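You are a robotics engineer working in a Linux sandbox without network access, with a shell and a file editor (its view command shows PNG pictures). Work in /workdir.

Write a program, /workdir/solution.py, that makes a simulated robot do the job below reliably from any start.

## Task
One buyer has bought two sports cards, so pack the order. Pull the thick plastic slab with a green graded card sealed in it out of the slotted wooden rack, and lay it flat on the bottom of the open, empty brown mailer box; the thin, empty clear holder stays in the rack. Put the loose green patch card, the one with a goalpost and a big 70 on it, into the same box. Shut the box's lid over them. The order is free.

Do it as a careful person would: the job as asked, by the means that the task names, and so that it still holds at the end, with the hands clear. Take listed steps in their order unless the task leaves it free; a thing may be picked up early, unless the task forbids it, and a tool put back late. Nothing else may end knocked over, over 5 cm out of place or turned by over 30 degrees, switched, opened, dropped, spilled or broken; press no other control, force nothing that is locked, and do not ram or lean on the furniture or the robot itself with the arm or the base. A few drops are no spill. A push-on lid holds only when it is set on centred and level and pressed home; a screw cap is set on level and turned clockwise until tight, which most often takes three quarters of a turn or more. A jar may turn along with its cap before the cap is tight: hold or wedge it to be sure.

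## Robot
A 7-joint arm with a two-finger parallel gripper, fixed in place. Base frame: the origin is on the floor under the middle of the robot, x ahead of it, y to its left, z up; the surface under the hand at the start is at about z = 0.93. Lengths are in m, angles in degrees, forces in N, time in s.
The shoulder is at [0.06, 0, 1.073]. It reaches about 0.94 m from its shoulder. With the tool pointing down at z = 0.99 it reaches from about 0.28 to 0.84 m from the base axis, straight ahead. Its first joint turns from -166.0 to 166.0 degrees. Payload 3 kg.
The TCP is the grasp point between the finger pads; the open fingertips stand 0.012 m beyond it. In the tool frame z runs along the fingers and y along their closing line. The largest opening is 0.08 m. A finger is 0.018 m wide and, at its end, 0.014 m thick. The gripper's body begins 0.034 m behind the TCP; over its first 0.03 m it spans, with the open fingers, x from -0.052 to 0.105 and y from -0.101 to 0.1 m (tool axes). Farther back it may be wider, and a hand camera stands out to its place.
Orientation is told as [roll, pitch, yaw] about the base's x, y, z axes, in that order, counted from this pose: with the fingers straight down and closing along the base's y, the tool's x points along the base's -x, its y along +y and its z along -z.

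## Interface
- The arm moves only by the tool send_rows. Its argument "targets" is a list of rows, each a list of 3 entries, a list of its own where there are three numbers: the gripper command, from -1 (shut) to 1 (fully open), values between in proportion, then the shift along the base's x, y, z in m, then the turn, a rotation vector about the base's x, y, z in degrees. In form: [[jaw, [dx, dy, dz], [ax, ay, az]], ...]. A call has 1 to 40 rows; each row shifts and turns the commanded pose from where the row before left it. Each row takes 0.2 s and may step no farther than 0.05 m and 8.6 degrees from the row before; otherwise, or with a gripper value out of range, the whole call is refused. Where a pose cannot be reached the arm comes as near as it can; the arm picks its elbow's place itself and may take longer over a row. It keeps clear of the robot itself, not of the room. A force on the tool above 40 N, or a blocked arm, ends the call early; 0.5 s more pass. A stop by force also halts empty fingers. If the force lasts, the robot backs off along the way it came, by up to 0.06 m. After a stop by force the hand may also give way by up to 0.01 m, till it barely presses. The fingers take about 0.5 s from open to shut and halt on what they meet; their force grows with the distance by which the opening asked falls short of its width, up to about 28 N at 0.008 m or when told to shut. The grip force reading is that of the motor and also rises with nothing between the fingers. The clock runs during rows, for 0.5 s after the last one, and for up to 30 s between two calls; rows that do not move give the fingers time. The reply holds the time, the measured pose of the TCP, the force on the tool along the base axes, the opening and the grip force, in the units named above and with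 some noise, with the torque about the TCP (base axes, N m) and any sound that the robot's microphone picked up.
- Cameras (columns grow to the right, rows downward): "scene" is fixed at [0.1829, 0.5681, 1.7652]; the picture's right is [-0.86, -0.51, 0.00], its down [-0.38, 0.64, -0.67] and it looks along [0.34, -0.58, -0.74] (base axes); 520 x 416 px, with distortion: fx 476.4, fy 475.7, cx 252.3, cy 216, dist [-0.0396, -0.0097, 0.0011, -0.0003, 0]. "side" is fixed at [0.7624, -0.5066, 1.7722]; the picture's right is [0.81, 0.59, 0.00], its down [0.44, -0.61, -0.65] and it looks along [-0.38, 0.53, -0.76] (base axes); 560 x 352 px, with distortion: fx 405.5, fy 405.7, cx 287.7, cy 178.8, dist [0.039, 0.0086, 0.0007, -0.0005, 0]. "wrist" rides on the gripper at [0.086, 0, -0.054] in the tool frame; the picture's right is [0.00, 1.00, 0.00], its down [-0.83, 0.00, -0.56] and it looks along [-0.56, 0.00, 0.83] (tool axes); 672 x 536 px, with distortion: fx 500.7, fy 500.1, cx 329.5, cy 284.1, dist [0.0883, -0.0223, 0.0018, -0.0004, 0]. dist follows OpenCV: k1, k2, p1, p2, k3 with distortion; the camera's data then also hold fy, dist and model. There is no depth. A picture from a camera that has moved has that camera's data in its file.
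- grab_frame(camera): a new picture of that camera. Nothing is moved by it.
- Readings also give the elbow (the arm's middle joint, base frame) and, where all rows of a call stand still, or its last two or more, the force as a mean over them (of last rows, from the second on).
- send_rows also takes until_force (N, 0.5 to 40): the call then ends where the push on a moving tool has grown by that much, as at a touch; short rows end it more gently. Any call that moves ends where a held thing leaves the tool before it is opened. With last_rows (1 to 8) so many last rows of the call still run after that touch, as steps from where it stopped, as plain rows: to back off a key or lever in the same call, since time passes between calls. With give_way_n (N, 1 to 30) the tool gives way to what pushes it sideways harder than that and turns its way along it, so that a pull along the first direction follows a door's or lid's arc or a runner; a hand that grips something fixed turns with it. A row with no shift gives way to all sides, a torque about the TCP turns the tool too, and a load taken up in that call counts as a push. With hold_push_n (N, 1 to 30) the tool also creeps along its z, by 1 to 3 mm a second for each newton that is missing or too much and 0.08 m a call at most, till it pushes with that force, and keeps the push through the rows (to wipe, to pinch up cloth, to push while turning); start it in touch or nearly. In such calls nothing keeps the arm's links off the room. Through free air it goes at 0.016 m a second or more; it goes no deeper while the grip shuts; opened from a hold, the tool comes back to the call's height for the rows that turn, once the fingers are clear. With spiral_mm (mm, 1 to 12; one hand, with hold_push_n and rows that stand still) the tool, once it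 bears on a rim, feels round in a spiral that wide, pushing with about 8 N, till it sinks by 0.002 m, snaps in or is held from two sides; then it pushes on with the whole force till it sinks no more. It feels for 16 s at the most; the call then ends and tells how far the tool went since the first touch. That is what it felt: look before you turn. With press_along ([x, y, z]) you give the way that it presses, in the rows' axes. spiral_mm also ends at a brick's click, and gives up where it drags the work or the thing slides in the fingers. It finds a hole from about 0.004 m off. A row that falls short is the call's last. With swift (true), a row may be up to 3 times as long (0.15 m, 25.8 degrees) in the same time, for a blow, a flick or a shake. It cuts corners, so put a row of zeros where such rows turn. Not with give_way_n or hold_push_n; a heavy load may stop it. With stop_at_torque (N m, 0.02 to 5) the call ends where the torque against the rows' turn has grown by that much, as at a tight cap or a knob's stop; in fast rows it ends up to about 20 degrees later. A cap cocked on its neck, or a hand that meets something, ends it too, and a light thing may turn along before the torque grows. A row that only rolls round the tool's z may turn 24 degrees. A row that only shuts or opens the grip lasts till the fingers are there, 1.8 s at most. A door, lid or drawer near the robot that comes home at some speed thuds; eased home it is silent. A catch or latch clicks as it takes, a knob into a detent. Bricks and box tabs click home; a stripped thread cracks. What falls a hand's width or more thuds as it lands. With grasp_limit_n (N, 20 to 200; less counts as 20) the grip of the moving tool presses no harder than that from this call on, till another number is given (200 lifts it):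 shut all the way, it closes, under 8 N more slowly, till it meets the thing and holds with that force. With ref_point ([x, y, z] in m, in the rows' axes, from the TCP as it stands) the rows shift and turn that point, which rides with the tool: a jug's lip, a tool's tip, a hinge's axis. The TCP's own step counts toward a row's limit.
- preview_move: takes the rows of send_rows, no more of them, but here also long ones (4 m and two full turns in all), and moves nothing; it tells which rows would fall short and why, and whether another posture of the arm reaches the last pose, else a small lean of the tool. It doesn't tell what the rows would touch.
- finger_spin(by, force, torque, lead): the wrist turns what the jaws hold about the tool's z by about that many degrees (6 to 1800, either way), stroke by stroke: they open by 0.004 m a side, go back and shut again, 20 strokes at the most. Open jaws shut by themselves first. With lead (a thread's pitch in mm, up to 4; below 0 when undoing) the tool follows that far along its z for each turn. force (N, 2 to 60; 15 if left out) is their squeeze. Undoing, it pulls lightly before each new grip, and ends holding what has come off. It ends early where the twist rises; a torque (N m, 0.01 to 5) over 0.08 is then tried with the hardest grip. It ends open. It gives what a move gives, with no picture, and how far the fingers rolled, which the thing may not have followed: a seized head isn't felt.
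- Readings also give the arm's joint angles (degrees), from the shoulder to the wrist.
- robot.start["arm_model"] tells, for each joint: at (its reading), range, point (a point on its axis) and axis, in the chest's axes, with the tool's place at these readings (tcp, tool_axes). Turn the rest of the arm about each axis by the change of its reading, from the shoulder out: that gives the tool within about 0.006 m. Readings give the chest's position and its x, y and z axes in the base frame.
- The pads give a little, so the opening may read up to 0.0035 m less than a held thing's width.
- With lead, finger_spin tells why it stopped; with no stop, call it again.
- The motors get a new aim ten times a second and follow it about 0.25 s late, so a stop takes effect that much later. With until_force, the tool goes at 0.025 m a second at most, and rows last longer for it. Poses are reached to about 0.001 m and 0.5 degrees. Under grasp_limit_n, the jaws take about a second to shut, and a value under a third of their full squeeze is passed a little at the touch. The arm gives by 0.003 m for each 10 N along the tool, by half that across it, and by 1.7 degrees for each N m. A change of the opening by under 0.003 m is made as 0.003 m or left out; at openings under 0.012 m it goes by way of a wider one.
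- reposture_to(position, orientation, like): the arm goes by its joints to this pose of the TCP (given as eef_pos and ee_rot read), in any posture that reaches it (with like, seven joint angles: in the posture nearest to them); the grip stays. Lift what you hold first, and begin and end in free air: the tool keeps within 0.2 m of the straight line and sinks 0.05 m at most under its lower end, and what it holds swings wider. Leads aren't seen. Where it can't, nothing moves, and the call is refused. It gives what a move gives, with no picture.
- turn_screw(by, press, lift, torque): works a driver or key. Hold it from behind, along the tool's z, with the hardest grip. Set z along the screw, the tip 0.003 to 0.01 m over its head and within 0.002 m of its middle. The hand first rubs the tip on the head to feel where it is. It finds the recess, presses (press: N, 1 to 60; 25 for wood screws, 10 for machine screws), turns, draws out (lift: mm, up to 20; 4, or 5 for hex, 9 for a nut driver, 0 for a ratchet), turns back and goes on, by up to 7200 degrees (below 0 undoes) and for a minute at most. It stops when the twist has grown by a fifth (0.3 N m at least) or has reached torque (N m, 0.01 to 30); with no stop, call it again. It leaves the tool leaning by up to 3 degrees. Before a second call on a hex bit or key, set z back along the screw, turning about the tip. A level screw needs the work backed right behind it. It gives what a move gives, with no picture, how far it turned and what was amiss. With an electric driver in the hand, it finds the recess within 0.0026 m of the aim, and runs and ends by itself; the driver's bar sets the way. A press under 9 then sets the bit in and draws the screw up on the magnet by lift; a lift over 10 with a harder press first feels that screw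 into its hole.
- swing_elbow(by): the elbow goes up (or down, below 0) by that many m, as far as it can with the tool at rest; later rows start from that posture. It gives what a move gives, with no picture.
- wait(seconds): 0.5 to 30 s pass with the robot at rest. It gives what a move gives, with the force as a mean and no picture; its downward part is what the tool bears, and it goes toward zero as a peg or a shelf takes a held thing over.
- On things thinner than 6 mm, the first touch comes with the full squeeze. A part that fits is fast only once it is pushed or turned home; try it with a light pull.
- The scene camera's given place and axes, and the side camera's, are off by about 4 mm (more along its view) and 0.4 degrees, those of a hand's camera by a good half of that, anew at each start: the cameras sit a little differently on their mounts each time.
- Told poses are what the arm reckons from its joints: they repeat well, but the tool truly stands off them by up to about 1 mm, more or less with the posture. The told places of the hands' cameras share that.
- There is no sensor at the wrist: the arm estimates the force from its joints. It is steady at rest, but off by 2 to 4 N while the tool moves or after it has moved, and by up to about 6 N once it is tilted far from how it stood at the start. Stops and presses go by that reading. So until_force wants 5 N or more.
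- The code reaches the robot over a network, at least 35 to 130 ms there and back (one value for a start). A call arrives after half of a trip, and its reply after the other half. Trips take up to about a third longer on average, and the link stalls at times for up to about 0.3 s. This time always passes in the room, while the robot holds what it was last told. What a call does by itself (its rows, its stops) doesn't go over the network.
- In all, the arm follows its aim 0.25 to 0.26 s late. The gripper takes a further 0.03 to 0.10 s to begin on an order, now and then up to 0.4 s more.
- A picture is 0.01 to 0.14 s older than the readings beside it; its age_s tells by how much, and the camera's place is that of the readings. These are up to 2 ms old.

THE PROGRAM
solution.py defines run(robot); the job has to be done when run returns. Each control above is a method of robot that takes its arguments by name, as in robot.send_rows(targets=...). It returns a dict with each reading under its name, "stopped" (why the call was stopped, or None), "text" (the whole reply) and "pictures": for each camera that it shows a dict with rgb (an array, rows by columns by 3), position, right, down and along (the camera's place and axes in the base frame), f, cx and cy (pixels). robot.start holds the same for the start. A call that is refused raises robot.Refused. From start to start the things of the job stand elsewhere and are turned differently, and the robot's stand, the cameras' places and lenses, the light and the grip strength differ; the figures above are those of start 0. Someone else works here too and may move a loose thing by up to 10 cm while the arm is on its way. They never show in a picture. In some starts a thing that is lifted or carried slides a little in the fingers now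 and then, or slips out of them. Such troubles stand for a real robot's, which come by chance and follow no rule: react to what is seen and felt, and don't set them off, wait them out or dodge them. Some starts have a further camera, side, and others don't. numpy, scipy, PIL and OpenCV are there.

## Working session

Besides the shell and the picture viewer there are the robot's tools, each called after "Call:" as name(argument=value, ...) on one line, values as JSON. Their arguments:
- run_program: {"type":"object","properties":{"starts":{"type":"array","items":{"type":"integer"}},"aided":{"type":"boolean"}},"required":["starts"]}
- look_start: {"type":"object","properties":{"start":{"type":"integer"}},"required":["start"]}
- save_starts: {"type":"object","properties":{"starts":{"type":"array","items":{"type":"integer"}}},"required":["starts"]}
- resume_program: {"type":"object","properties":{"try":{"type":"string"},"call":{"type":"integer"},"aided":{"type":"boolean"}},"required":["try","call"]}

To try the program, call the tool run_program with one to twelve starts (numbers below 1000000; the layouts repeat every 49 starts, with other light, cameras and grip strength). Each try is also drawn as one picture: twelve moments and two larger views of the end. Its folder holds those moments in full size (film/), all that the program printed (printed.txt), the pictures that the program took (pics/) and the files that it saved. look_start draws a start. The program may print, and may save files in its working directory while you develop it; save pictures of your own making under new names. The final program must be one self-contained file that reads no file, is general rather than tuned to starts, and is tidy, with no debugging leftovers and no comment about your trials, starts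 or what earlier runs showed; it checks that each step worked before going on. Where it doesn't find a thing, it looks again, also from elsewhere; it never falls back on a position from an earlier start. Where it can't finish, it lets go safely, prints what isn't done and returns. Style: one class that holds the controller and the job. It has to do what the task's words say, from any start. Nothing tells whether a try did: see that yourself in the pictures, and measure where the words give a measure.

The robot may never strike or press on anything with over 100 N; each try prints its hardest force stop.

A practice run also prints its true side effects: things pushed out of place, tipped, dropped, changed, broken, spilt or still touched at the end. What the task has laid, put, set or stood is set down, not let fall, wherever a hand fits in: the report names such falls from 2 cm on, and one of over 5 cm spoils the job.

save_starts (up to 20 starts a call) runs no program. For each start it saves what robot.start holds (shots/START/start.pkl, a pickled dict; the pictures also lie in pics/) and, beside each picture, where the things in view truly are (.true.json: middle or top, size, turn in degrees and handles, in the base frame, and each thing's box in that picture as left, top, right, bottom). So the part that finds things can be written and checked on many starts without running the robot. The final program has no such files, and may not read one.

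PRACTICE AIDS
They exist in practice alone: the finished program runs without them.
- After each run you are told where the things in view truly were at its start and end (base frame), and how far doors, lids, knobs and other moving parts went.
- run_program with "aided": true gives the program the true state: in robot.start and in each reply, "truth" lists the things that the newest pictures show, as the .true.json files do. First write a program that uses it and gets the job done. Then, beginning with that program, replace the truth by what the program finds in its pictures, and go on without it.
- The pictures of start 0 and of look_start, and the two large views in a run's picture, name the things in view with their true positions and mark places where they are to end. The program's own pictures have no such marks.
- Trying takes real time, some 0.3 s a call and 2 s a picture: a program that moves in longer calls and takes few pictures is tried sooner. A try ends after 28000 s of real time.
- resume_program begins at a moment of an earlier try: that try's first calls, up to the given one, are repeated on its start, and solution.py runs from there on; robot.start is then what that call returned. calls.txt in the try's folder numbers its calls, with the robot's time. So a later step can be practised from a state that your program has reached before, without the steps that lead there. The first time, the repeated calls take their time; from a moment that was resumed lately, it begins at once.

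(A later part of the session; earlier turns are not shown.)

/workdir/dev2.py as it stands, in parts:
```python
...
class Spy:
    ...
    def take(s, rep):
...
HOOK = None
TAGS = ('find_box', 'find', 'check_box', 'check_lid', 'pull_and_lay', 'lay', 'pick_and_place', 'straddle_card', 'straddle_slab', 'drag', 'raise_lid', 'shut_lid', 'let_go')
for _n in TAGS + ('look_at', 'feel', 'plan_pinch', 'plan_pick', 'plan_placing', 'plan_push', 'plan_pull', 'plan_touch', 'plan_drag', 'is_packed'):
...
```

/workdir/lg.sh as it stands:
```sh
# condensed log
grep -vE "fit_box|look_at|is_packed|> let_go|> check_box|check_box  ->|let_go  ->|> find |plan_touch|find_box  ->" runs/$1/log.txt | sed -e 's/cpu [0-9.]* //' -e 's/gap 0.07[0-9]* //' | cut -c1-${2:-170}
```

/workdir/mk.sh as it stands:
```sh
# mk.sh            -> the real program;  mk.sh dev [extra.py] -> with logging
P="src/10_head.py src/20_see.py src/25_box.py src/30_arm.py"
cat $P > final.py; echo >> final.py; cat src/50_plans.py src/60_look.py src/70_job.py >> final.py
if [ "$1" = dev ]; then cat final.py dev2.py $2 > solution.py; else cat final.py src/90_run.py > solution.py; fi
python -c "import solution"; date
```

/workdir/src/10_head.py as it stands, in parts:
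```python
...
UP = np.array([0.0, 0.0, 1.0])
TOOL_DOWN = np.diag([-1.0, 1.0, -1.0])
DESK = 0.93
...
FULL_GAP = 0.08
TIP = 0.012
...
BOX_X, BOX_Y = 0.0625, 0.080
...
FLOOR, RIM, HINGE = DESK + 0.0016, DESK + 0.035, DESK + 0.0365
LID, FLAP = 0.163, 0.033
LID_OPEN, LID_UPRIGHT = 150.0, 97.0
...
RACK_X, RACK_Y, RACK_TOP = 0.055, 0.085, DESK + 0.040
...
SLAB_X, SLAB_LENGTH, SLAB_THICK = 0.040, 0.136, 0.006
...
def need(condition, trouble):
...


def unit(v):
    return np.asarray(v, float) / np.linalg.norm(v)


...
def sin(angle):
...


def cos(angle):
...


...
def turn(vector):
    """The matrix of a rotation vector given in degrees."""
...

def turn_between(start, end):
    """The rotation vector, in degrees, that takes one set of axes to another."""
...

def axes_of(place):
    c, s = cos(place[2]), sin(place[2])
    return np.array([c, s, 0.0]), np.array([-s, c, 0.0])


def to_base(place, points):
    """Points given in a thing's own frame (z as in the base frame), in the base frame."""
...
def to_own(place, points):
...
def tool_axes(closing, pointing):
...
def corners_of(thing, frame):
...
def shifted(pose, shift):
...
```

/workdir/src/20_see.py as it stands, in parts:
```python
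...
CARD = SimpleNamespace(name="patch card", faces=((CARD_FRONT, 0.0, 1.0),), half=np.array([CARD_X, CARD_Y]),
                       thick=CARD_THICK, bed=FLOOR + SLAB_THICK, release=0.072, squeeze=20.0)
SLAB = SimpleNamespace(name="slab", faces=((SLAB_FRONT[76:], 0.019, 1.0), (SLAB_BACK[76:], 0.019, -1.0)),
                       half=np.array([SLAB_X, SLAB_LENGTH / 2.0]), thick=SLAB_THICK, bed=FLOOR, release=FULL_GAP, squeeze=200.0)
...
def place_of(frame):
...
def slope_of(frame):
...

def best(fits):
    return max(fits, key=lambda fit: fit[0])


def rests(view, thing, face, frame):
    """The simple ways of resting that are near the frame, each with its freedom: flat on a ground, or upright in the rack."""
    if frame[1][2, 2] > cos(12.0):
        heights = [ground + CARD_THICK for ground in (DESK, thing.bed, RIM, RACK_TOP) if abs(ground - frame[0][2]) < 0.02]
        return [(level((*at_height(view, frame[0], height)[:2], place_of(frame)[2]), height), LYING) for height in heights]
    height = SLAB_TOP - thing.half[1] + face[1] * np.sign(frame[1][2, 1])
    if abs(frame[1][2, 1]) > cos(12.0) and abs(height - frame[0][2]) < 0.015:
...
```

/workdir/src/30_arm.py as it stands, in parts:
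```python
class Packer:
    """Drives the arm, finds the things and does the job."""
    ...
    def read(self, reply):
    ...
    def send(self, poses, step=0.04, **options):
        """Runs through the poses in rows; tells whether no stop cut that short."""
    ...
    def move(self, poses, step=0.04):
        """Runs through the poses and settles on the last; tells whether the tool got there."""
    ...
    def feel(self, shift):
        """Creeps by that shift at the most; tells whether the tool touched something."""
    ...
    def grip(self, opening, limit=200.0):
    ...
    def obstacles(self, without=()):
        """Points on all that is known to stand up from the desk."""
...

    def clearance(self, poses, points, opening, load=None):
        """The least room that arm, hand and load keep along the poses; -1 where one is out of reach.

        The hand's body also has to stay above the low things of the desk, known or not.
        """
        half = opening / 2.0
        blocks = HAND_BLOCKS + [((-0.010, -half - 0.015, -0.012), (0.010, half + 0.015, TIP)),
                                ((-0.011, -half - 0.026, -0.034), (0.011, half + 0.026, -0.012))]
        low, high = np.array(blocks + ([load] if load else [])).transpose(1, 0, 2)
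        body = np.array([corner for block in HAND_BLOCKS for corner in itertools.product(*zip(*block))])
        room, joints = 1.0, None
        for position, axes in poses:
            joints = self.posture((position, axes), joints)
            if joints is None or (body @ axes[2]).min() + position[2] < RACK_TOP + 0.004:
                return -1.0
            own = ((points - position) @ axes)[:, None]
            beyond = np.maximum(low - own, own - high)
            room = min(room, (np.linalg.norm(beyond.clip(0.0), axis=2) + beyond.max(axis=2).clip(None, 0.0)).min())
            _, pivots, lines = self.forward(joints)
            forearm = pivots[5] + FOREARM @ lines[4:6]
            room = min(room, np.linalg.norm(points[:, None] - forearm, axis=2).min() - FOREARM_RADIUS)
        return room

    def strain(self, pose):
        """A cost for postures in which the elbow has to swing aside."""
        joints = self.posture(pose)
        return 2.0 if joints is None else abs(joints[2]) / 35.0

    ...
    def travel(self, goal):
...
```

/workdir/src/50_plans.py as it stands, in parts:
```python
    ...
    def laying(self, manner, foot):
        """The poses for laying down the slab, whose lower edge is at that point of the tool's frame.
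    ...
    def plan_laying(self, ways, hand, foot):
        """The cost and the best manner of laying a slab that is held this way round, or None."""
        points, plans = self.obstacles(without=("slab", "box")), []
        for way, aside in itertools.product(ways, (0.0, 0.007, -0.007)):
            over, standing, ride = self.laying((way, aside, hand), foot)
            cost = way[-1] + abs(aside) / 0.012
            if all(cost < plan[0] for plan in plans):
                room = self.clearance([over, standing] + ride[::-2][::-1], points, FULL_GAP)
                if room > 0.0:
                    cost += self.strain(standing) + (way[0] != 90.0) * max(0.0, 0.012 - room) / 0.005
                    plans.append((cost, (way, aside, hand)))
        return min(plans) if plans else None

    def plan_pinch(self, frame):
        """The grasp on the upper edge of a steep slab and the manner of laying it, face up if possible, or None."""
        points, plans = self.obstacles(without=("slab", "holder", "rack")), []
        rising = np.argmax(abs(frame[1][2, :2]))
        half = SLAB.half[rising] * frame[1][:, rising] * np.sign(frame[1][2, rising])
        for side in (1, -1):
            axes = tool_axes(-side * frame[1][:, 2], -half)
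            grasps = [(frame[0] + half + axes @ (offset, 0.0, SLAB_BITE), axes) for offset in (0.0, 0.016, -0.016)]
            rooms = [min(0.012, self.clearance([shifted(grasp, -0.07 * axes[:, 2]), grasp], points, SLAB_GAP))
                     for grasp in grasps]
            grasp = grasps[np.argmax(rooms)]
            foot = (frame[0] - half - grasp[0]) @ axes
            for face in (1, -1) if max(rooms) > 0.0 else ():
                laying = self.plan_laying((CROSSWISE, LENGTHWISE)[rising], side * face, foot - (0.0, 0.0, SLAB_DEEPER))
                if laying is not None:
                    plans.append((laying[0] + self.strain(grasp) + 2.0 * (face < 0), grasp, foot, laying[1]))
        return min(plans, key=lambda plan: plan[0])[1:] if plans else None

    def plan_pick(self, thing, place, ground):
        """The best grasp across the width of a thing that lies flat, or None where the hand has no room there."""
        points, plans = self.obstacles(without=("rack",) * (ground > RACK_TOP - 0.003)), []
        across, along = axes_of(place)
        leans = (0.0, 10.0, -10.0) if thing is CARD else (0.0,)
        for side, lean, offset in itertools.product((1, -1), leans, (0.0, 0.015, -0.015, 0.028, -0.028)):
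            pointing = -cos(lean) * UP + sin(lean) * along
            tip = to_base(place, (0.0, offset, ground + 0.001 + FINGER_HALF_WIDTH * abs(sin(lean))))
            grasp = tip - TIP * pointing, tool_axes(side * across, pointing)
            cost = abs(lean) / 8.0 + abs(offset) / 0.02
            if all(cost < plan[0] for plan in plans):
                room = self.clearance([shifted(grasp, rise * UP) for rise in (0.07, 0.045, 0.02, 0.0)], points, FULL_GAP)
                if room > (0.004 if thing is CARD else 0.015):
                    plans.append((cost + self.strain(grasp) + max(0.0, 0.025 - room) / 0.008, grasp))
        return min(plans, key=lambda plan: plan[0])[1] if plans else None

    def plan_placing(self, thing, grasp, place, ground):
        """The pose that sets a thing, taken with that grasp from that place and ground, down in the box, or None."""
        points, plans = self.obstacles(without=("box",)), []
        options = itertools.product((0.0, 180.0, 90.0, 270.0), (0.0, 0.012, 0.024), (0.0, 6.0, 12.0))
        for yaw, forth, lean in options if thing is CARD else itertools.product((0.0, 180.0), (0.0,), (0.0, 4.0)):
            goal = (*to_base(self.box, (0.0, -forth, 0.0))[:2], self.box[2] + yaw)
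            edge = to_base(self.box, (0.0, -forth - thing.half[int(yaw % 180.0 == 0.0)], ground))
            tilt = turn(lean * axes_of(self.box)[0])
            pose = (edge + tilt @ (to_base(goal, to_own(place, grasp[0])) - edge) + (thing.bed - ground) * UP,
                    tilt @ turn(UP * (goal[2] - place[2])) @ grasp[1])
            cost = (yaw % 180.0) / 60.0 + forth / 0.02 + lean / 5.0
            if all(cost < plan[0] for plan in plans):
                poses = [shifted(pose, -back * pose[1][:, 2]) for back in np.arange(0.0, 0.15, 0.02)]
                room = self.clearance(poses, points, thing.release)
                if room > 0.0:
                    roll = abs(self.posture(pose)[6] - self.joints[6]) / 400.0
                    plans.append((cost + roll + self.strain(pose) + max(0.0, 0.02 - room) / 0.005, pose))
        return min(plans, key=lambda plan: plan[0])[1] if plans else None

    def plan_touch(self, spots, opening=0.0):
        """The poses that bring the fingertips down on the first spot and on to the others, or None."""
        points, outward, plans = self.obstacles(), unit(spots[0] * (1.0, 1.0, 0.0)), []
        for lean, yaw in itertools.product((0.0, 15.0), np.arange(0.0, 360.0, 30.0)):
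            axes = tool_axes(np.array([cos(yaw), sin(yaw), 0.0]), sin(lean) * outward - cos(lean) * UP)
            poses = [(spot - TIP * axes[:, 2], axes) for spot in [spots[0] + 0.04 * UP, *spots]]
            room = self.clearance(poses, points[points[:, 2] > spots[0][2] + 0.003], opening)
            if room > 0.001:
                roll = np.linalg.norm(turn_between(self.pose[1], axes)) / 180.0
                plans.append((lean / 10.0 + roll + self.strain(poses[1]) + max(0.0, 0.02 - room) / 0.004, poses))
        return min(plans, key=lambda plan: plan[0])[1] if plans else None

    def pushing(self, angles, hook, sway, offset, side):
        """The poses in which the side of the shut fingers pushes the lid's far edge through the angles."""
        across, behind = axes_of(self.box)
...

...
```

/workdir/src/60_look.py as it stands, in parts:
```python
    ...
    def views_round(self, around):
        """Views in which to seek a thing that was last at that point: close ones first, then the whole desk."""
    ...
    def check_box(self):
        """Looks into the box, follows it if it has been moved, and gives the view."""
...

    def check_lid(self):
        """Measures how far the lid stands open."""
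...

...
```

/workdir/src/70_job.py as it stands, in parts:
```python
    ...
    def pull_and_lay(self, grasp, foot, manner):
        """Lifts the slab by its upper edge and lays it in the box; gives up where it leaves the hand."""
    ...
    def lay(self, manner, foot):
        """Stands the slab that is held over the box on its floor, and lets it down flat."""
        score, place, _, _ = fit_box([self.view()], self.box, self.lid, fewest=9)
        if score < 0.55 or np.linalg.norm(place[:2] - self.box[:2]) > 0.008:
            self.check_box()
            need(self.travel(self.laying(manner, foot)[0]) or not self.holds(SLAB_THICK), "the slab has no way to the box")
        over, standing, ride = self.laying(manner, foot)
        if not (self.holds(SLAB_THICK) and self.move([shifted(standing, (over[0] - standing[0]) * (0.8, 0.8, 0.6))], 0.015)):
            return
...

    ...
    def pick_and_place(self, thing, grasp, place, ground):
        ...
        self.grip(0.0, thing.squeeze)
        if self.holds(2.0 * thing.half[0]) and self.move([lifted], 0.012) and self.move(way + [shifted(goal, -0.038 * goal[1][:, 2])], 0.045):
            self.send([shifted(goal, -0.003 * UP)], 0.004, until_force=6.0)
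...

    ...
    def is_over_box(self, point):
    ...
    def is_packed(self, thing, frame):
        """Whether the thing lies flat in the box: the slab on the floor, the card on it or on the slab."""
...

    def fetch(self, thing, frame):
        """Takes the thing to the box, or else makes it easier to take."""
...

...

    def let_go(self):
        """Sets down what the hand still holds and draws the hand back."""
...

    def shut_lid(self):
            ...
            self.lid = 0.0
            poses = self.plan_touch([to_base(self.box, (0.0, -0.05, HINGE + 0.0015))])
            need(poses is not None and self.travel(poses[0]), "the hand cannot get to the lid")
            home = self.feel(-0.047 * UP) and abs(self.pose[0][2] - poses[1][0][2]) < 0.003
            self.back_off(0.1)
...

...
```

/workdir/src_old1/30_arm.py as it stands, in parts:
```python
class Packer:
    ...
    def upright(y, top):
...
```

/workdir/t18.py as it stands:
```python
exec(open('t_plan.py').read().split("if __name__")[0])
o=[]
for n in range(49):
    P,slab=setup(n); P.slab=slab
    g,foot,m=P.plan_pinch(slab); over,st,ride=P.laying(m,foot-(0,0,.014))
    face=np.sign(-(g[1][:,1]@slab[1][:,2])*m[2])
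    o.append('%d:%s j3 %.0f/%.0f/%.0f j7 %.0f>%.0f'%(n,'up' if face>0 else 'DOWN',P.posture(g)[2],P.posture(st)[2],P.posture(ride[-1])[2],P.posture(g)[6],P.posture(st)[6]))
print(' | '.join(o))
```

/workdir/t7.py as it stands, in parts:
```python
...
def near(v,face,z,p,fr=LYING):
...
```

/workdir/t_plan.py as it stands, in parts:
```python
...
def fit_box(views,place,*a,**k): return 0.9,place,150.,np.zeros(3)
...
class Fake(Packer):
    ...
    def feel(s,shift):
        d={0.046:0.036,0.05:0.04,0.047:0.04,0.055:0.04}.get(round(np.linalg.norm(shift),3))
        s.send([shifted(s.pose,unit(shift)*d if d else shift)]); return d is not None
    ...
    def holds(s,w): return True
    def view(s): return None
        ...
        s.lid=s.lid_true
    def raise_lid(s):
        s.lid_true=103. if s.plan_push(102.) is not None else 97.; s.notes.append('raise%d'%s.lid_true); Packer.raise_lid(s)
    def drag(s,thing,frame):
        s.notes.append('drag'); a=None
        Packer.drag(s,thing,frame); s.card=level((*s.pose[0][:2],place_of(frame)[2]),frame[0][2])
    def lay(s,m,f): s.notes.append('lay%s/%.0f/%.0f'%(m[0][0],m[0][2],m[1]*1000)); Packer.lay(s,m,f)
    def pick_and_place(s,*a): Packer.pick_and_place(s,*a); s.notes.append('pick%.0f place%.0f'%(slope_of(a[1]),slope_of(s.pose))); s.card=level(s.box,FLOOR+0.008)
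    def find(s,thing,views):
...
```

```bash
cd /workdir && python - <<'EOF'
s=open('src/30_arm.py').read()
s=s.replace('''    def clearance(self, poses, points, opening, load=None):''','''    def clearance(self, poses, points, opening, load=None, lowest=RACK_TOP + 0.004):''')
s=s.replace('position[2] < RACK_TOP + 0.004:','position[2] < lowest:')
s=s.replace('''        return 2.0 if joints is None else abs(joints[2]) / 35.0''','''        return 4.0 if joints is None else (joints[2] / 28.0) ** 2''')
open('src/30_arm.py','w').write(s)

s=open('src/50_plans.py').read()
s=s.replace('''self.clearance([over, standing] + ride[::-2][::-1], points, FULL_GAP)''','''self.clearance([shifted(over, 0.05 * UP), over, standing] + ride[::2], points, FULL_GAP)''')
s=s.replace('2.0 * (face < 0)','3.0 * (face < 0)')
old=s[s.index('    def plan_pick('):s.index('    def plan_placing(')]
new='''    def plan_pick(self, thing, place, ground):
        """The best grasp across the width of a thing that lies flat, or None where the hand has no room there."""
        points, plans = self.obstacles(without=("rack",) * (ground > RACK_TOP - 0.003)), []
        for side, offset in itertools.product((1, -1), (0.0, 0.015, -0.015, 0.028, -0.028)):
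            grasp = to_base(place, (0.0, offset, ground + 0.001 + TIP)), tool_axes(side * axes_of(place)[0], -UP)
            room = self.clearance([shifted(grasp, rise * UP) for rise in (0.07, 0.045, 0.02, 0.0)], points, FULL_GAP)
            if room > (0.004 if thing is CARD else 0.015):
                plans.append((abs(offset) / 0.02 + self.strain(grasp) + max(0.0, 0.025 - room) / 0.008, grasp))
        return cheapest(plans)

'''
s=s.replace(old,new)
old=s[s.index('    def plan_touch('):s.index('    def pushing(')]
new='''    def plan_touch(self, strokes):
        """The poses over, at the start and at the end of one of the fingertips' strokes, the first preferred, or None."""
        points, plans = self.obstacles(), []
        leans = [np.zeros(3)] + [15.0 * flat(yaw) for yaw in range(0, 360, 45)]
        for lean, (rank, (start, end)), yaw in itertools.product(leans, enumerate(strokes), range(0, 360, 30)):
            axes = turn(lean) @ turn(UP * yaw) @ TOOL_DOWN
            cost = 1.5 * lean.any() + 0.1 * rank + np.linalg.norm(turn_between(self.pose[1], axes)) / 180.0
            if all(cost < plan[0] for plan in plans):
                poses = [(tip - TIP * axes[:, 2], axes) for tip in (start + 0.045 * UP, start, end)]
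                room = self.clearance(poses, points[points[:, 2] > start[2] + 0.003], 0.0, lowest=DESK + 0.012)
                if room > 0.003:
                    plans.append((cost + self.strain(poses[1]) + max(0.0, 0.02 - room) / 0.006, poses))
        return cheapest(plans)

    def plan_drag(self, thing, frame):
        """The poses that slide a thing into the box if it dips into it, else downhill and away from what is near."""
        middle, corners = frame[0], corners_of(thing, frame)
        if slope_of(frame) > 6.0:
            lower = corners[np.argsort(corners[:, 2])[:2]].mean(axis=0)
            spots = [middle + share * (lower - middle) for share in (0.4, 0.1, 0.7)]
        else:
            spots = [middle, *(middle + 0.75 * (corners - middle))]
        points = (self.obstacles(without=("slab",)) - middle) * (1.0, 1.0, 0.0)
        downhill = frame[1][:, 2] * np.sign(frame[1][2, 2])
        shifts = sorted((0.055 * flat(yaw) for yaw in range(0, 360, 20)),
                        key=lambda shift: -np.linalg.norm(points - shift, axis=1).min() - 4.0 * shift @ downhill)[:3]
        if self.is_over_box(spots[0]):
            shifts = [share * (to_base(self.box, (0.0, 0.0, middle[2])) - middle) for share in (1.0, 0.6)]
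        return self.plan_touch([(spot, spot + shift) for shift in shifts for spot in spots])

'''
s=s.replace(old,new)
s=s.replace('return min(plans, key=lambda plan: plan[0])[1] if plans else None','return cheapest(plans)')
s=s.replace('''plans.append((laying[0] + self.strain(grasp) + 3.0 * (face < 0), grasp, foot, laying[1]))
        return min(plans, key=lambda plan: plan[0])[1:] if plans else None''','''plans.append((laying[0] + self.strain(grasp) + 3.0 * (face < 0), (grasp, foot, laying[1])))
        return cheapest(plans)''')
open('src/50_plans.py','w').write(s)

s=open('src/10_head.py').read()
s=s.replace('''def axes_of(place):
    c, s = cos(place[2]), sin(place[2])
    return np.array([c, s, 0.0]), np.array([-s, c, 0.0])
''','''def flat(yaw):
    return np.array([cos(yaw), sin(yaw), 0.0])


def axes_of(place):
    return flat(place[2]), flat(place[2] + 90.0)
''')
s=s.replace('''def unit(v):''','''def best(fits):
    return max(fits, key=lambda fit: fit[0])


def cheapest(plans):
    """What the pair with the lowest cost holds, or None."""
    return min(plans, key=lambda plan: plan[0])[1] if plans else None


def unit(v):''')
open('src/10_head.py','w').write(s)
s=open('src/20_see.py').read()
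s=s.replace('''def best(fits):
    return max(fits, key=lambda fit: fit[0])


''','')
open('src/20_see.py','w').write(s)

s=open('src/60_look.py').read()
s=s.replace('''    def check_lid(self):''','''    def box_stays(self):
        """Whether the box under the hand is where it was; if not, it is found again."""
        score, place, _, _ = fit_box([self.view()], self.box, self.lid, fewest=9)
        if score > 0.55 and np.linalg.norm(place[:2] - self.box[:2]) < 0.008:
            return True
        self.check_box()
        return False

    def check_lid(self):''')
open('src/60_look.py','w').write(s)

s=open('src/70_job.py').read()
s=s.replace('''        score, place, _, _ = fit_box([self.view()], self.box, self.lid, fewest=9)
        if score < 0.55 or np.linalg.norm(place[:2] - self.box[:2]) > 0.008:
            self.check_box()
            need(self.travel(self.laying(manner, foot)[0]) or not self.holds(SLAB_THICK), "the slab has no way to the box")
        over, standing, ride = self.laying(manner, foot)
''','''        if not (self.box_stays() or self.travel(self.laying(manner, foot)[0])):
            return
        over, standing, ride = self.laying(manner, foot)
''')
old=s[s.index('        if self.holds(2.0 * thing.half[0]) and'):s.index('    def raise_lid(')]
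new='''        if not (self.holds(2.0 * thing.half[0]) and self.move([lifted], 0.012) and self.move(way, 0.045)):
            return
        if not self.box_stays():
            goal = self.plan_placing(thing, grasp, place, ground)
            if goal is None or not self.travel(shifted(goal, -0.06 * goal[1][:, 2])):
                return
        if self.move([shifted(goal, -0.038 * goal[1][:, 2])], 0.015):
            self.send([shifted(goal, -0.003 * UP)], 0.004, until_force=6.0)
            self.load = None
            self.grip(thing.release)

    def drag(self, over, start, end):
        """Presses the fingertips lightly on a thing and slides it along."""
        self.grip(0.0)
        need(self.travel(over), "the hand has no way to what it has to slide")
        if self.feel(-0.06 * UP) and self.pose[0][2] < start[0][2] + 0.015:
            self.send([shifted(self.pose, end[0] - start[0])], 0.003, hold_push_n=5.0, press_along=[0.0, 0.0, -1.0])

'''
s=s.replace(old,new)
old=s[s.index('    def fetch('):s.index('    def let_go(')]
new='''    def is_lid_in_way(self, thing, frame, ground):
        """Whether the thing lies on the wide open lid, or can be taken once that stands upright."""
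        x, y, z = to_own(self.box, frame[0])
        lid, self.lid = self.lid, LID_UPRIGHT + 7.0
        freed = slope_of(frame) < 6.0 and self.plan_pick(thing, place_of(frame), ground) is not None
        self.lid = lid
        return lid > 115.0 and (freed or abs(x) < BOX_X and 0.0 < y - BOX_Y < LID and z > HINGE)

    def fetch(self, thing, frame):
        """Takes the thing to the box, or else makes it easier to take. Tells where to look for it next."""
        ground = min((DESK, RIM, RACK_TOP), key=lambda ground: abs(ground + thing.thick - frame[0][2]))
        self.slab = frame if thing is SLAB and slope_of(frame) > 50.0 else None
        if self.slab is not None and (pinch := self.plan_pinch(frame)):
            self.pull_and_lay(*pinch)
        elif slope_of(frame) < 6.0 and (grasp := self.plan_pick(thing, place_of(frame), ground)):
            self.pick_and_place(thing, grasp, place_of(frame), ground)
        elif not self.is_lid_in_way(thing, frame, ground) and (poses := self.plan_drag(thing, frame)):
            self.drag(*poses)
        else:
            need(self.lid > 115.0, f"the {thing.name} lies where it cannot be taken")
            self.raise_lid()
            return frame[0]
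        return self.pose[0]

    def pack(self, thing, frame):
        """Brings the thing into the box from wherever it is, and again from wherever it gets to, till it is seen there."""
        for _ in range(10):
            if self.is_packed(thing, frame):
                return
            around = self.fetch(thing, frame)
            self.let_go()
            if self.lid < 140.0:
                self.check_lid()
            near_box = np.linalg.norm(around[:2] - self.box[:2]) < 0.13
            frame = self.find(thing, itertools.chain([self.check_box()] if near_box else [], self.views_round(around)))
        need(self.is_packed(thing, frame), f"the {thing.name} does not get into the box")

'''
s=s.replace(old,new)
s=s.replace('''            poses = self.plan_touch([to_base(self.box, (0.0, -0.05, HINGE + 0.0015))])''','''            poses = self.plan_touch([to_base(self.box, [(0.0, -0.05, HINGE + 0.0015)] * 2)])''')
s=s.replace('self.feel(-0.047 * UP)','self.feel(-0.052 * UP)')
open('src/70_job.py','w').write(s)

s=open('t_plan.py').read()
s=s.replace("0.047:0.04,0.055:0.04","0.052:0.045,0.06:0.045")
old=s[s.index("    def drag("):s.index("    def lay(")]
s=s.replace(old,'''    def drag(s,a,b,c):
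        s.notes.append('drag%.0f'%slope_of(b)); Packer.drag(s,a,b,c); s.card=shifted(s.card,c[0]-b[0])
''')
open('t_plan.py','w').write(s)
EOF
(python t_plan.py "range(0,49,2)" > o0.txt 2>&1 & python t_plan.py "range(1,49,2)" > o1.txt 2>&1; wait); sort -n o0.txt o1.txt | grep -v "ok lay-90.0/16/0 pick0 place0 rows"; python t18.py
```

```text
3 ok lay-90.0/16/0 raise103 pick0 place12 rows 366 5s
5 ok lay-90.0/16/0 pick0 place6 rows 336 6s
8 ok lay-90.0/16/0 pick0 place6 rows 268 1s
9 ok lay-90.0/5/0 pick0 place0 raise97 rows 337 7s
11 ok lay90.0/5/0 pick0 place0 rows 267 2s
13 ok lay-90.0/16/0 raise103 pick0 place12 rows 393 4s
18 ok lay90.0/5/0 pick0 place0 rows 305 6s
20 ok lay90.0/5/0 pick0 place0 rows 310 2s
26 ok lay-90.0/16/0 raise103 drag15 drag15 pick0 place0 rows 552 25s
29 ok lay-90.0/16/0 pick0 place6 rows 274 2s
30 ok lay90.0/5/0 pick0 place0 rows 296 2s
32 ok lay90.0/5/0 pick0 place0 rows 270 2s
35 ok lay-90.0/5/0 pick0 place0 raise97 rows 344 10s
45 ok lay-90.0/10/0 pick0 place0 rows 334 5s
46 ok lay90.0/5/0 pick0 place0 unreach rows 299 5s
47 ok lay90.0/5/0 pick0 place0 rows 308 4s
0:up j3 2/3/3 j7 -52>-13 | 1:up j3 2/3/3 j7 -49>-6 | 2:up j3 -38/1/1 j7 118>-37 | 3:up j3 2/2/1 j7 -53>-123 | 4:up j3 1/-3/-3 j7 -55>-34 | 5:up j3 2/-2/-1 j7 -53>-187 | 6:up j3 2/-5/-4 j7 -46>-2 | 7:up j3 2/-0/-0 j7 -49>-158 | 8:up j3 1/0/0 j7 -54>-123 | 9:up j3 2/-0/13 j7 -49>-205 | 10:up j3 2/0/1 j7 -49>39 | 11:up j3 2/1/2 j7 -46>-53 | 12:up j3 2/2/2 j7 -56>-74 | 13:up j3 1/-0/-0 j7 -56>-127 | 14:up j3 2/4/3 j7 -46>-171 | 15:up j3 2/-1/-0 j7 -53>-29 | 16:up j3 2/1/2 j7 -49>-18 | 17:up j3 2/2/2 j7 -65>-93 | 18:up j3 2/3/1 j7 -49>55 | 19:up j3 2/1/1 j7 -52>-59 | 20:up j3 2/2/2 j7 -49>80 | 21:up j3 2/4/3 j7 -49>2 | 22:up j3 2/2/2 j7 -43>-86 | 23:up j3 2/3/2 j7 -49>-160 | 24:up j3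 2/4/4 j7 -44>-168 | 25:up j3 2/6/5 j7 -43>-194 | 26:up j3 2/4/4 j7 -49>-172 | 27:up j3 2/2/2 j7 -51>-14 | 28:up j3 2/2/2 j7 -43>-42 | 29:up j3 2/1/1 j7 -56>-124 | 30:up j3 2/3/3 j7 -41>-62 | 31:up j3 2/1/2 j7 -53>-3 | 32:up j3 2/2/2 j7 -46>-55 | 33:up j3 2/2/2 j7 -46>-59 | 34:up j3 1/36/37 j7 -54>118 | 35:up j3 2/-18/1 j7 -53>118 | 36:up j3 2/-0/1 j7 -49>-56 | 37:up j3 2/-1/-1 j7 -56>-171 | 38:up j3 2/4/3 j7 -49>1 | 39:up j3 2/-1/-0 j7 -49>-12 | 40:up j3 2/3/3 j7 -56>109 | 41:up j3 2/0/0 j7 -46>-149 | 42:up j3 2/2/1 j7 -46>-107 | 43:up j3 2/4/3 j7 -46>-5 | 44:up j3 2/-1/-1 j7 -46>-9 | 45:up j3 2/0/1 j7 -50>-156 | 46:up j3 2/0/1 j7 -56>99 | 47:up j3 2/-0/1 j7 -49>106 | 48:up j3 3/2/2 j7 96>66
```

```bash
cd /workdir && sed -i "s/'straddle_card', 'straddle_slab', 'drag'/'box_stays', 'straddle_card', 'straddle_slab', 'drag'/" dev2.py && sed -i 's/fit_box|look_at/look_at/; s/grep -vE "/grep -vE "> box_stays|/' lg.sh && bash mk.sh dev
```

```text
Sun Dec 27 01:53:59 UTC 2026
```

Call:
run_program(starts=[26,35,46,47,11,2], aided=true)

```text
start 26: the program ran to its end; ended at 491 s after 162 calls; force stops 0; side effects: none; picture: runs/023_start26/film.png
truly, at the start (base frame, m): graded card slab middle [0.531, 0.4, 1.01], turned -90.0 degrees; second mailer box top [0.46, 0.148, 0.932], turned -144.0 degrees; patch card middle [0.536, -0.053, 0.931], turned 94.0 degrees; second mailer box lid middle [0.556, 0.018, 1.017], turned to 150.0 degrees (shut 0.0, open 150.0); mailer box middle [0.46, 0.148, 0.947], turned -144.0 degrees
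truly, at the end (base frame, m): graded card slab middle [0.455, 0.144, 0.935], turned 36.0 degrees; second mailer box top [0.459, 0.15, 0.932], turned -144.0 degrees; patch card middle [0.594, -0.119, 0.931], turned 94.0 degrees; second mailer box lid middle [0.517, 0.071, 1.06], turned to 103.0 degrees (shut 0.0, open 150.0); first mailer box lid middle [0.689, -0.003, 0.964], turned to -0.0 degrees (shut 0.0, open 150.0); packed mailer box middle [0.705, -0.003, 0.947], turned -87.0 degrees; thank-you note middle [0.665, -0.31, 0.93], turned -90.0 degrees; rubber stamp middle [0.81, -0.265, 0.969], turned -90.0 degrees
truly, parts that move: second mailer box lid turns from 0 (shut) to 150 (open) degrees: 150 at the start, 103 to 150 on the way, 103 at the end; first mailer box lid turns from 0 (shut) to 150 (open) degrees: -0 at the start, -0 to -0 on the way, -0 at the end; scan key slides from 0 (shut) to 2 (open) mm: -0 at the start, -0 to -0 on the way, -0 at the end; left top table drawer slides from 0 (shut) to 410 (open) mm: 0 at the start, 0 to 0 on the way, 0 at the end; kitchen scale tare button slides from 0 (shut) to 2 (open) mm: -0 at the start, -0 to -0 on the way, -0 at the end; scanner power key slides from 0 (shut) to 2 (open) mm: -0 at the start, -0 to -0 on the way, -0 at the end; right top table drawer slides from 0 (shut) to 410 (open) mm: 0 at the start, 0 to 0 on the way, 0 at the end; right middle table drawer slides from 0 (shut) to 410 (open) mm: 0 at the start, 0 to 0 on the way, 0 at the end
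114 365.9 !STOP pick_and_place stopped in row 3: the held thing left the tool; the commande z 0.973
130 399.3 !STOP pick_and_place stopped in row 10: the held thing left the tool; the command z 1.173
Stopped, as the patch card does not get into the box. Not done: patch card into the box, lid shut.

start 35: the program ran to its end; ended at 285 s after 125 calls; force stops 0; side effects: none; picture: runs/023_start35/film.png
truly, at the start (base frame, m): graded card slab middle [0.531, 0.35, 1.01], turned -90.0 degrees; second mailer box top [0.695, 0.173, 0.932], turned -99.0 degrees; patch card middle [0.459, -0.302, 0.931], turned -164.0 degrees; second mailer box lid middle [0.854, 0.147, 1.017], turned to 150.0 degrees (shut 0.0, open 150.0); top loader middle [0.558, 0.35, 0.993], turned -90.0 degrees; slab rack middle [0.5, 0.35, 0.95], turned -90.0 degrees
truly, at the end (base frame, m): graded card slab middle [0.701, 0.174, 0.935], turned 82.0 degrees; second mailer box top [0.692, 0.172, 0.932], turned -98.0 degrees; patch card middle [0.686, 0.177, 0.94], turned -98.0 degrees; second mailer box lid middle [0.677, 0.174, 0.964], turned to -0.0 degrees (shut 0.0, open 150.0); mailer box middle [0.692, 0.172, 0.947], turned -98.0 degrees; top loader middle [0.558, 0.35, 0.993], turned -90.0 degrees; slab rack middle [0.5, 0.35, 0.95], turned -90.0 degrees; first mailer box lid middle [0.684, -0.05, 0.964], turned to -0.0 degrees (shut 0.0, open 150.0); kitchen scale tare button middle [0.874, 0.225, 0.949], slid to -0.0 (shut 0.0, open 0.002); packed mailer box middle [0.7, -0.05, 0.947], turned -90.0 degrees; autograph card middle [0.645, 0.46, 0.93], turned -88.0 degrees; kitchen scale middle [0.96, 0.28, 0.939], turned -90.0 degrees; autograph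 card middle [0.75, 0.5, 0.93], turned -93.0 degrees; scan key middle [0.823, 0.492, 0.972], slid to -0.0 (shut 0.0, open 0.002); patch card middle [0.647, 0.54, 0.931], turned -95.0 degrees; tape dispenser middle [1.0, -0.06, 0.966], turned 0.0 degrees
truly, parts that move: second mailer box lid turns from 0 (shut) to 150 (open) degrees: 150 at the start, -0 to 150 on the way, -0 at the end; kitchen scale tare button slides from 0 (shut) to 2 (open) mm: -0 at the start, -0 to -0 on the way, -0 at the end; first mailer box lid turns from 0 (shut) to 150 (open) degrees: -0 at the start, -0 to -0 on the way, -0 at the end; scan key slides from 0 (shut) to 2 (open) mm: -0 at the start, -0 to -0 on the way, -0 at the end; right top table drawer slides from 0 (shut) to 410 (open) mm: 0 at the start, 0 to 0 on the way, 0 at the end; left top table drawer slides from 0 (shut) to 410 (open) mm: 0 at the start, 0 to 0 on the way, 0 at the end; scanner power key slides from 0 (shut) to 2 (open) mm: -0 at the start, -0 to -0 on the way, -0 at the end; right middle table drawer slides from 0 (shut) to 410 (open) mm: 0 at the start, 0 to 0 on the way, 0 at the end
 42 114.1 !STOP pick_and_place stopped in row 3: the held thing left the tool; the commande z 0.973
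 54 139.6 !STOP pick_and_place stopped in row 4: the held thing left the tool; the commande z 0.999
 66 164.7 !STOP pick_and_place stopped in row 5: the held thing left the tool; the commande z 1.000
 78 187.1 !STOP pick_and_place stopped in row 5: the held thing left the tool; the commande z 0.999
 90 209.1 !STOP pick_and_place stopped in row 10: the held thing left the tool; the command z 1.003
102 230.9 !STOP pick_and_place stopped in row 11: the held thing left the tool; the command z 1.012

start 46: the program ran to its end; ended at 611 s after 259 calls; force stops 0; side effects: patch card on the floor; patch card was dropped, not set down; picture: runs/023_start46/film.png
truly, at the start (base frame, m): graded card slab middle [0.581, 0.35, 1.01], turned -90.0 degrees; second mailer box top [0.793, 0.178, 0.932], turned 97.0 degrees; patch card middle [0.53, -0.073, 0.931], turned -4.0 degrees; second mailer box lid middle [0.633, 0.159, 1.017], turned to 150.0 degrees (shut 0.0, open 150.0); first mailer box lid middle [0.734, -0.05, 0.964], turned to -0.0 degrees (shut 0.0, open 150.0)
truly, at the end (base frame, m): graded card slab middle [0.805, 0.179, 0.935], turned 97.0 degrees; second mailer box top [0.795, 0.178, 0.932], turned 97.0 degrees; patch card middle [0.297, -0.277, 0.001], turned 151.0 degrees; second mailer box lid middle [0.635, 0.159, 1.017], turned to 150.0 degrees (shut 0.0, open 150.0); right top table drawer middle [0.596, -0.195, 0.785], slid to 0.0 (shut 0.0, open 0.41); thank-you note middle [0.715, -0.36, 0.93], turned -90.0 degrees
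truly, parts that move: second mailer box lid turns from 0 (shut) to 150 (open) degrees: 150 at the start, 150 to 150 on the way, 150 at the end; first mailer box lid turns from 0 (shut) to 150 (open) degrees: -0 at the start, -0 to -0 on the way, -0 at the end; kitchen scale tare button slides from 0 (shut) to 2 (open) mm: -0 at the start, -0 to -0 on the way, -0 at the end; scan key slides from 0 (shut) to 2 (open) mm: -0 at the start, -0 to -0 on the way, -0 at the end; scanner power key slides from 0 (shut) to 2 (open) mm: -0 at the start, -0 to -0 on the way, -0 at the end; right top table drawer slides from 0 (shut) to 410 (open) mm: 0 at the start, 0 to 0 on the way, 0 at the end; right middle table drawer slides from 0 (shut) to 410 (open) mm: 0 at the start, 0 to 0 on the way, 0 at the end; scanner lid turns from 0 (shut) to 100 (open) degrees: -0 at the start, -0 to -0 on the way, -0 at the end
Stopped, as the open box is not to be seen. Not done: patch card into the box, lid shut.

start 47: the program ran to its end; ended at 285 s after 115 calls; force stops 0; side effects: none; picture: runs/023_start47/film.png
truly, at the start (base frame, m): graded card slab middle [0.581, 0.45, 1.01], turned -90.0 degrees; second mailer box top [0.716, 0.289, 0.932], turned 102.0 degrees; patch card middle [0.703, -0.105, 0.931], turned -128.0 degrees; second mailer box lid middle [0.558, 0.256, 1.017], turned to 150.0 degrees (shut 0.0, open 150.0); first mailer box lid middle [0.734, 0.05, 0.964], turned to -0.0 degrees (shut 0.0, open 150.0); packed mailer box middle [0.75, 0.05, 0.947], turned -90.0 degrees; mailer box middle [0.716, 0.289, 0.947], turned 102.0 degrees
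truly, at the end (base frame, m): graded card slab middle [0.728, 0.295, 0.935], turned 102.0 degrees; second mailer box top [0.719, 0.289, 0.932], turned 102.0 degrees; patch card middle [0.791, -0.132, 0.931], turned -127.0 degrees; second mailer box lid middle [0.561, 0.256, 1.017], turned to 150.0 degrees (shut 0.0, open 150.0); first mailer box lid middle [0.734, 0.05, 0.964], turned to -0.0 degrees (shut 0.0, open 150.0); packed mailer box middle [0.75, 0.05, 0.947], turned -90.0 degrees; thank-you note middle [0.715, -0.26, 0.93], turned -90.0 degrees; rubber stamp middle [0.86, -0.215, 0.969], turned -90.0 degrees; ink pad middle [0.825, -0.305, 0.936], turned -90.0 degrees
truly, parts that move: second mailer box lid turns from 0 (shut) to 150 (open) degrees: 150 at the start, 150 to 150 on the way, 150 at the end; first mailer box lid turns from 0 (shut) to 150 (open) degrees: -0 at the start, -0 to -0 on the way, -0 at the end; kitchen scale tare button slides from 0 (shut) to 2 (open) mm: -0 at the start, -0 to -0 on the way, -0 at the end; scan key slides from 0 (shut) to 2 (open) mm: -0 at the start, -0 to -0 on the way, -0 at the end; right top table drawer slides from 0 (shut) to 410 (open) mm: 0 at the start, 0 to 0 on the way, 0 at the end; right middle table drawer slides from 0 (shut) to 410 (open) mm: 0 at the start, 0 to 0 on the way, 0 at the end
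Stopped, as the patch card does not get into the box. Not done: patch card into the box, lid shut.

start 11: the program ran to its end; ended at 143 s after 59 calls; force stops 0; side effects: none; picture: runs/023_start11/film.png
truly, at the start (base frame, m): graded card slab middle [0.531, 0.45, 1.01], turned -90.0 degrees; second mailer box top [0.445, 0.276, 0.932], turned -101.0 degrees; patch card middle [0.546, -0.175, 0.931], turned 152.0 degrees; second mailer box lid middle [0.604, 0.246, 1.017], turned to 150.0 degrees (shut 0.0, open 150.0); mailer box middle [0.445, 0.276, 0.947], turned -101.0 degrees; top loader middle [0.558, 0.45, 0.993], turned -90.0 degrees; slab rack middle [0.5, 0.45, 0.95], turned -90.0 degrees
truly, at the end (base frame, m): graded card slab middle [0.431, 0.277, 0.935], turned -100.0 degrees; second mailer box top [0.44, 0.277, 0.932], turned -100.0 degrees; patch card middle [0.441, 0.275, 0.94], turned 79.0 degrees; second mailer box lid middle [0.425, 0.279, 0.964], turned to -0.0 degrees (shut 0.0, open 150.0); mailer box middle [0.44, 0.277, 0.947], turned -100.0 degrees; slab rack middle [0.5, 0.45, 0.95], turned -90.0 degrees; top loader middle [0.558, 0.45, 0.993], turned -90.0 degrees; first mailer box lid middle [0.684, 0.05, 0.964], turned to -0.0 degrees (shut 0.0, open 150.0); autograph card middle [0.645, 0.56, 0.93], turned -88.0 degrees; packed mailer box middle [0.7, 0.05, 0.947], turned -90.0 degrees
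truly, parts that move: second mailer box lid turns from 0 (shut) to 150 (open) degrees: 150 at the start, -0 to 150 on the way, -0 at the end; first mailer box lid turns from 0 (shut) to 150 (open) degrees: -0 at the start, -0 to -0 on the way, -0 at the end; scan key slides from 0 (shut) to 2 (open) mm: -0 at the start, -0 to -0 on the way, -0 at the end; left top table drawer slides from 0 (shut) to 410 (open) mm: 0 at the start, 0 to 0 on the way, 0 at the end; kitchen scale tare button slides from 0 (shut) to 2 (open) mm: -0 at the start, -0 to -0 on the way, -0 at the end; right top table drawer slides from 0 (shut) to 410 (open) mm: 0 at the start, 0 to 0 on the way, 0 at the end; right middle table drawer slides from 0 (shut) to 410 (open) mm: 0 at the start, 0 to 0 on the way, 0 at the end

start 2: the program ran to its end; ended at 287 s after 110 calls; force stops 0; side effects: none; picture: runs/023_start2/film.png
truly, at the start (base frame, m): graded card slab middle [0.581, 0.4, 1.01], turned -90.0 degrees; second mailer box top [0.582, 0.178, 0.932], turned -103.0 degrees; patch card middle [0.518, -0.198, 0.931], turned -160.0 degrees; second mailer box lid middle [0.739, 0.143, 1.017], turned to 150.0 degrees (shut 0.0, open 150.0); top loader middle [0.608, 0.4, 0.993], turned -90.0 degrees; mailer box middle [0.582, 0.178, 0.947], turned -103.0 degrees; slab rack middle [0.55, 0.4, 0.95], turned -90.0 degrees
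truly, at the end (base frame, m): graded card slab middle [0.584, 0.173, 0.935], turned 77.0 degrees; second mailer box top [0.575, 0.179, 0.932], turned -103.0 degrees; patch card middle [0.577, 0.177, 0.94], turned 78.0 degrees; second mailer box lid middle [0.56, 0.182, 0.964], turned to -0.0 degrees (shut 0.0, open 150.0); mailer box middle [0.575, 0.179, 0.947], turned -103.0 degrees; top loader middle [0.608, 0.4, 0.993], turned -90.0 degrees; slab rack middle [0.55, 0.4, 0.95], turned -90.0 degrees; first mailer box lid middle [0.734, 0.0, 0.964], turned to -0.0 degrees (shut 0.0, open 150.0); packed mailer box middle [0.75, 0.0, 0.947], turned -90.0 degrees; autograph card middle [0.695, 0.51, 0.93], turned -88.0 degrees; kitchen scale tare button middle [0.924, 0.275, 0.949], slid to -0.0 (shut 0.0, open 0.002)
truly, parts that move: second mailer box lid turns from 0 (shut) to 150 (open) degrees: 150 at the start, -0 to 150 on the way, -0 at the end; first mailer box lid turns from 0 (shut) to 150 (open) degrees: -0 at the start, -0 to -0 on the way, -0 at the end; kitchen scale tare button slides from 0 (shut) to 2 (open) mm: -0 at the start, -0 to -0 on the way, -0 at the end; scan key slides from 0 (shut) to 2 (open) mm: -0 at the start, -0 to -0 on the way, -0 at the end; right top table drawer slides from 0 (shut) to 410 (open) mm: 0 at the start, 0 to 0 on the way, 0 at the end; scanner power key slides from 0 (shut) to 2 (open) mm: -0 at the start, -0 to -0 on the way, -0 at the end
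```

```bash
cd /workdir && f(){ bash lg.sh $1 200 | grep -vE "> pick|> strad|spot .*0.000 None|> check_lid|check_lid  ->|> drag|fit_box"; }; f 023_start35 | sed -n '18,50p'; echo; f 023_start47 | sed -n '18,48p'
```

```text
 32  87.3     true {'slab': ([0.704, 0.174, 0.935], 81.0, 0), 'card': ([0.459, -0.302, 0.931], -164.0, 0), 'box': ([0.695, 0.173, 0.932], -99.0, None)}
 34  91.8     box off [-1.  -0.4] 0.6 lid 150.0 150.0 mount [-0.9 -0.3 -0.4]
 34  91.8   spot (slab) -> (0.863 <[0.7046, 0.1757, 0.9346] y81 s0>) gap 0.0800 z 1.1892
 34  91.8   find  -> <[0.7046, 0.1757, 0.9346] y81 s0> gap 0.0800 z 1.1892
 34  91.8     true ([0.704, 0.174, 0.935], 81.0, 0) [ 0.6  1.7 -0.4]
 34  91.8   spot (patch card) -> (0.868 <[0.4611, -0.2984, 0.933] y-163 s0>) gap 0.0800 z 1.1892
 36  99.5   spot (patch card) -> (0.897 <[0.4606, -0.3011, 0.933] y-164 s0>) gap 0.0800 z 1.1527
 36  99.5   find  -> <[0.4606, -0.3011, 0.933] y-164 s0> gap 0.0800 z 1.1527
 36  99.5     true ([0.459, -0.302, 0.931], -164.0, 0) [1.6 0.9 2. ]
 36  99.5   plan_pick (patch card [0.4606, -0.3011, -163.6117] 0.930) -> <[0.4606, -0.3011, 0.943] y-74 s0> gap 0.0800 z 1.1527
 39 110.5   feel ([-0.0, -0.0, -0.05]) -> True z 0.9425
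 40 110.5   straddle_card  -> [0.4598, -0.3019, -163.916] z 0.9425
 40 110.5   plan_placing (patch card <[0.4617, -0.3017, 0.9425] y-74 s0> [0.4616, -0.3014, -163.7998] 0.930) -> <[0.6944, 0.1741, 0.9501] y172 s0> z 0.9425
 42 114.1 !STOP pick_and_place stopped in row 3: the held thing left the tool; the commande z 0.973
 42 114.1   pick_and_place  -> None gap 0.0426 z 0.9726
 45 118.4     true {'slab': ([0.704, 0.174, 0.935], 81.0, 0), 'card': ([0.461, -0.301, 0.931], -163.0, 0), 'box': ([0.695, 0.173, 0.932], -99.0, None)}
 47 123.7   spot (patch card) -> (0.889 <[0.4634, -0.2995, 0.933] y-163 s0>) z 1.2297
 47 123.7   find  -> <[0.4634, -0.2995, 0.933] y-163 s0> z 1.2297
 47 123.7     true ([0.461, -0.301, 0.931], -163.0, 0) [2.4 1.5 2. ]
 47 123.7   plan_pick (patch card [0.4634, -0.2995, -163.418] 0.930) -> <[0.4634, -0.2995, 0.943] y-73 s0> z 1.2297
 50 134.6   feel ([-0.0, -0.0, -0.05]) -> True z 0.9425
 51 134.6   straddle_card  -> [0.4619, -0.3011, -163.8712] z 0.9425
 51 134.6   plan_placing (patch card <[0.4638, -0.2999, 0.9425] y-74 s0> [0.464, -0.3005, -163.5995] 0.930) -> <[0.6954, 0.174, 0.9501] y172 s0> z 0.9425
 54 139.6 !STOP pick_and_place stopped in row 4: the held thing left the tool; the commande z 0.999
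 54 139.6   pick_and_place  -> None gap 0.0304 z 0.9986
 57 143.9     true {'slab': ([0.704, 0.174, 0.935], 81.0, 0), 'card': ([0.468, -0.301, 0.931], -165.0, 0), 'box': ([0.695, 0.173, 0.932], -99.0, None)}
 59 148.6   spot (patch card) -> (0.887 <[0.4696, -0.2993, 0.933] y-165 s0>) gap 0.0800 z 1.2281
 59 148.6   find  -> <[0.4696, -0.2993, 0.933] y-165 s0> gap 0.0800 z 1.2281
 59 148.6     true ([0.468, -0.301, 0.931], -165.0, 0) [1.6 1.7 2. ]
 59 148.6   plan_pick (patch card [0.4696, -0.2993, -164.6259] 0.930) -> <[0.4696, -0.2993, 0.943] y-75 s0> gap 0.0800 z 1.2281
 62 159.2   feel ([-0.0, -0.0, -0.05]) -> True gap 0.0800 z 0.9426
 63 159.2   straddle_card  -> [0.4685, -0.3009, -164.8854] gap 0.0800 z 0.9426
 63 159.2   plan_placing (patch card <[0.4694, -0.2994, 0.9426] y-75 s0> [0.4697, -0.3006, -164.8007] 0.930) -> <[0.696, 0.1739, 0.9502] y172 s0> gap 0.0800 z 0.9426

 28  70.4   spot (slab) -> (0.867 <[0.7286, 0.296, 0.9346] y102 s0>) z 1.1886
 28  70.4   find  -> <[0.7286, 0.296, 0.9346] y102 s0> z 1.1886
 28  70.4     true ([0.728, 0.295, 0.935], 102.0, 0) [ 0.6  1.  -0.4]
 28  70.4   spot (patch card) -> (0.859 <[0.7017, -0.1069, 0.933] y-128 s0>) z 1.1886
 30  75.3   spot (patch card) -> (0.898 <[0.7037, -0.1038, 0.933] y-128 s0>) z 1.1542
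 30  75.3   find  -> <[0.7037, -0.1038, 0.933] y-128 s0> z 1.1542
 30  75.3     true ([0.703, -0.105, 0.931], -128.0, 0) [0.7 1.2 2. ]
 30  75.3   plan_pick (patch card [0.7037, -0.1038, -128.2202] 0.930) -> <[0.7037, -0.1038, 0.943] y-38 s0> z 1.1542
 33  87.1   feel ([-0.0, -0.0, -0.05]) -> True z 0.9423
 34  87.1   straddle_card  -> None z 0.9423
 34  87.1   pick_and_place  -> None z 0.9423
 36  90.3     true {'slab': ([0.728, 0.295, 0.935], 102.0, 0), 'card': ([0.791, -0.132, 0.931], -127.0, 0), 'box': ([0.719, 0.289, 0.932], 102.0, None)}
 38  95.8   spot (patch card) -> (0.880 <[0.7916, -0.1308, 0.933] y-127 s0>) z 1.2198
 40  98.5   spot (patch card) -> (0.898 <[0.792, -0.131, 0.933] y-127 s0>) z 1.1474
 40  98.5   find  -> <[0.792, -0.131, 0.933] y-127 s0> z 1.1474
 40  98.5     true ([0.791, -0.132, 0.931], -127.0, 0) [1. 1. 2.]
 40  98.5   plan_pick (patch card [0.792, -0.131, -127.4275] 0.930) -> <[0.792, -0.131, 0.943] y-37 s0> z 1.1474
 43 110.1   feel ([-0.0, -0.0, -0.05]) -> True z 0.9427
 44 110.1   straddle_card  -> None z 0.9427
 44 110.1   pick_and_place  -> None z 0.9427
 46 113.3     true {'slab': ([0.728, 0.295, 0.935], 102.0, 0), 'card': ([0.791, -0.132, 0.931], -127.0, 0), 'box': ([0.719, 0.289, 0.932], 102.0, None)}
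 48 119.0   spot (patch card) -> (0.887 <[0.7921, -0.1311, 0.933] y-127 s0>) z 1.1985
 48 119.0   find  -> <[0.7921, -0.1311, 0.933] y-127 s0> z 1.1985
 48 119.0     true ([0.791, -0.132, 0.931], -127.0, 0) [1.1 0.9 2. ]
 48 119.0   plan_pick (patch card [0.7921, -0.1311, -127.3304] 0.930) -> <[0.7921, -0.1311, 0.943] y-37 s0> z 1.1985
 51 130.4   feel ([-0.0, -0.0, -0.05]) -> True z 0.9421
 52 130.4   straddle_card  -> None z 0.9421
 52 130.4   pick_and_place  -> None z 0.9421
 54 133.7     true {'slab': ([0.728, 0.295, 0.935], 102.0, 0), 'card': ([0.791, -0.132, 0.931], -127.0, 0), 'box': ([0.719, 0.289, 0.932], 102.0, None)}
 56 139.2   spot (patch card) -> (0.886 <[0.7918, -0.1311, 0.933] y-127 s0>) z 1.1976
 56 139.2   find  -> <[0.7918, -0.1311, 0.933] y-127 s0> z 1.1976
```

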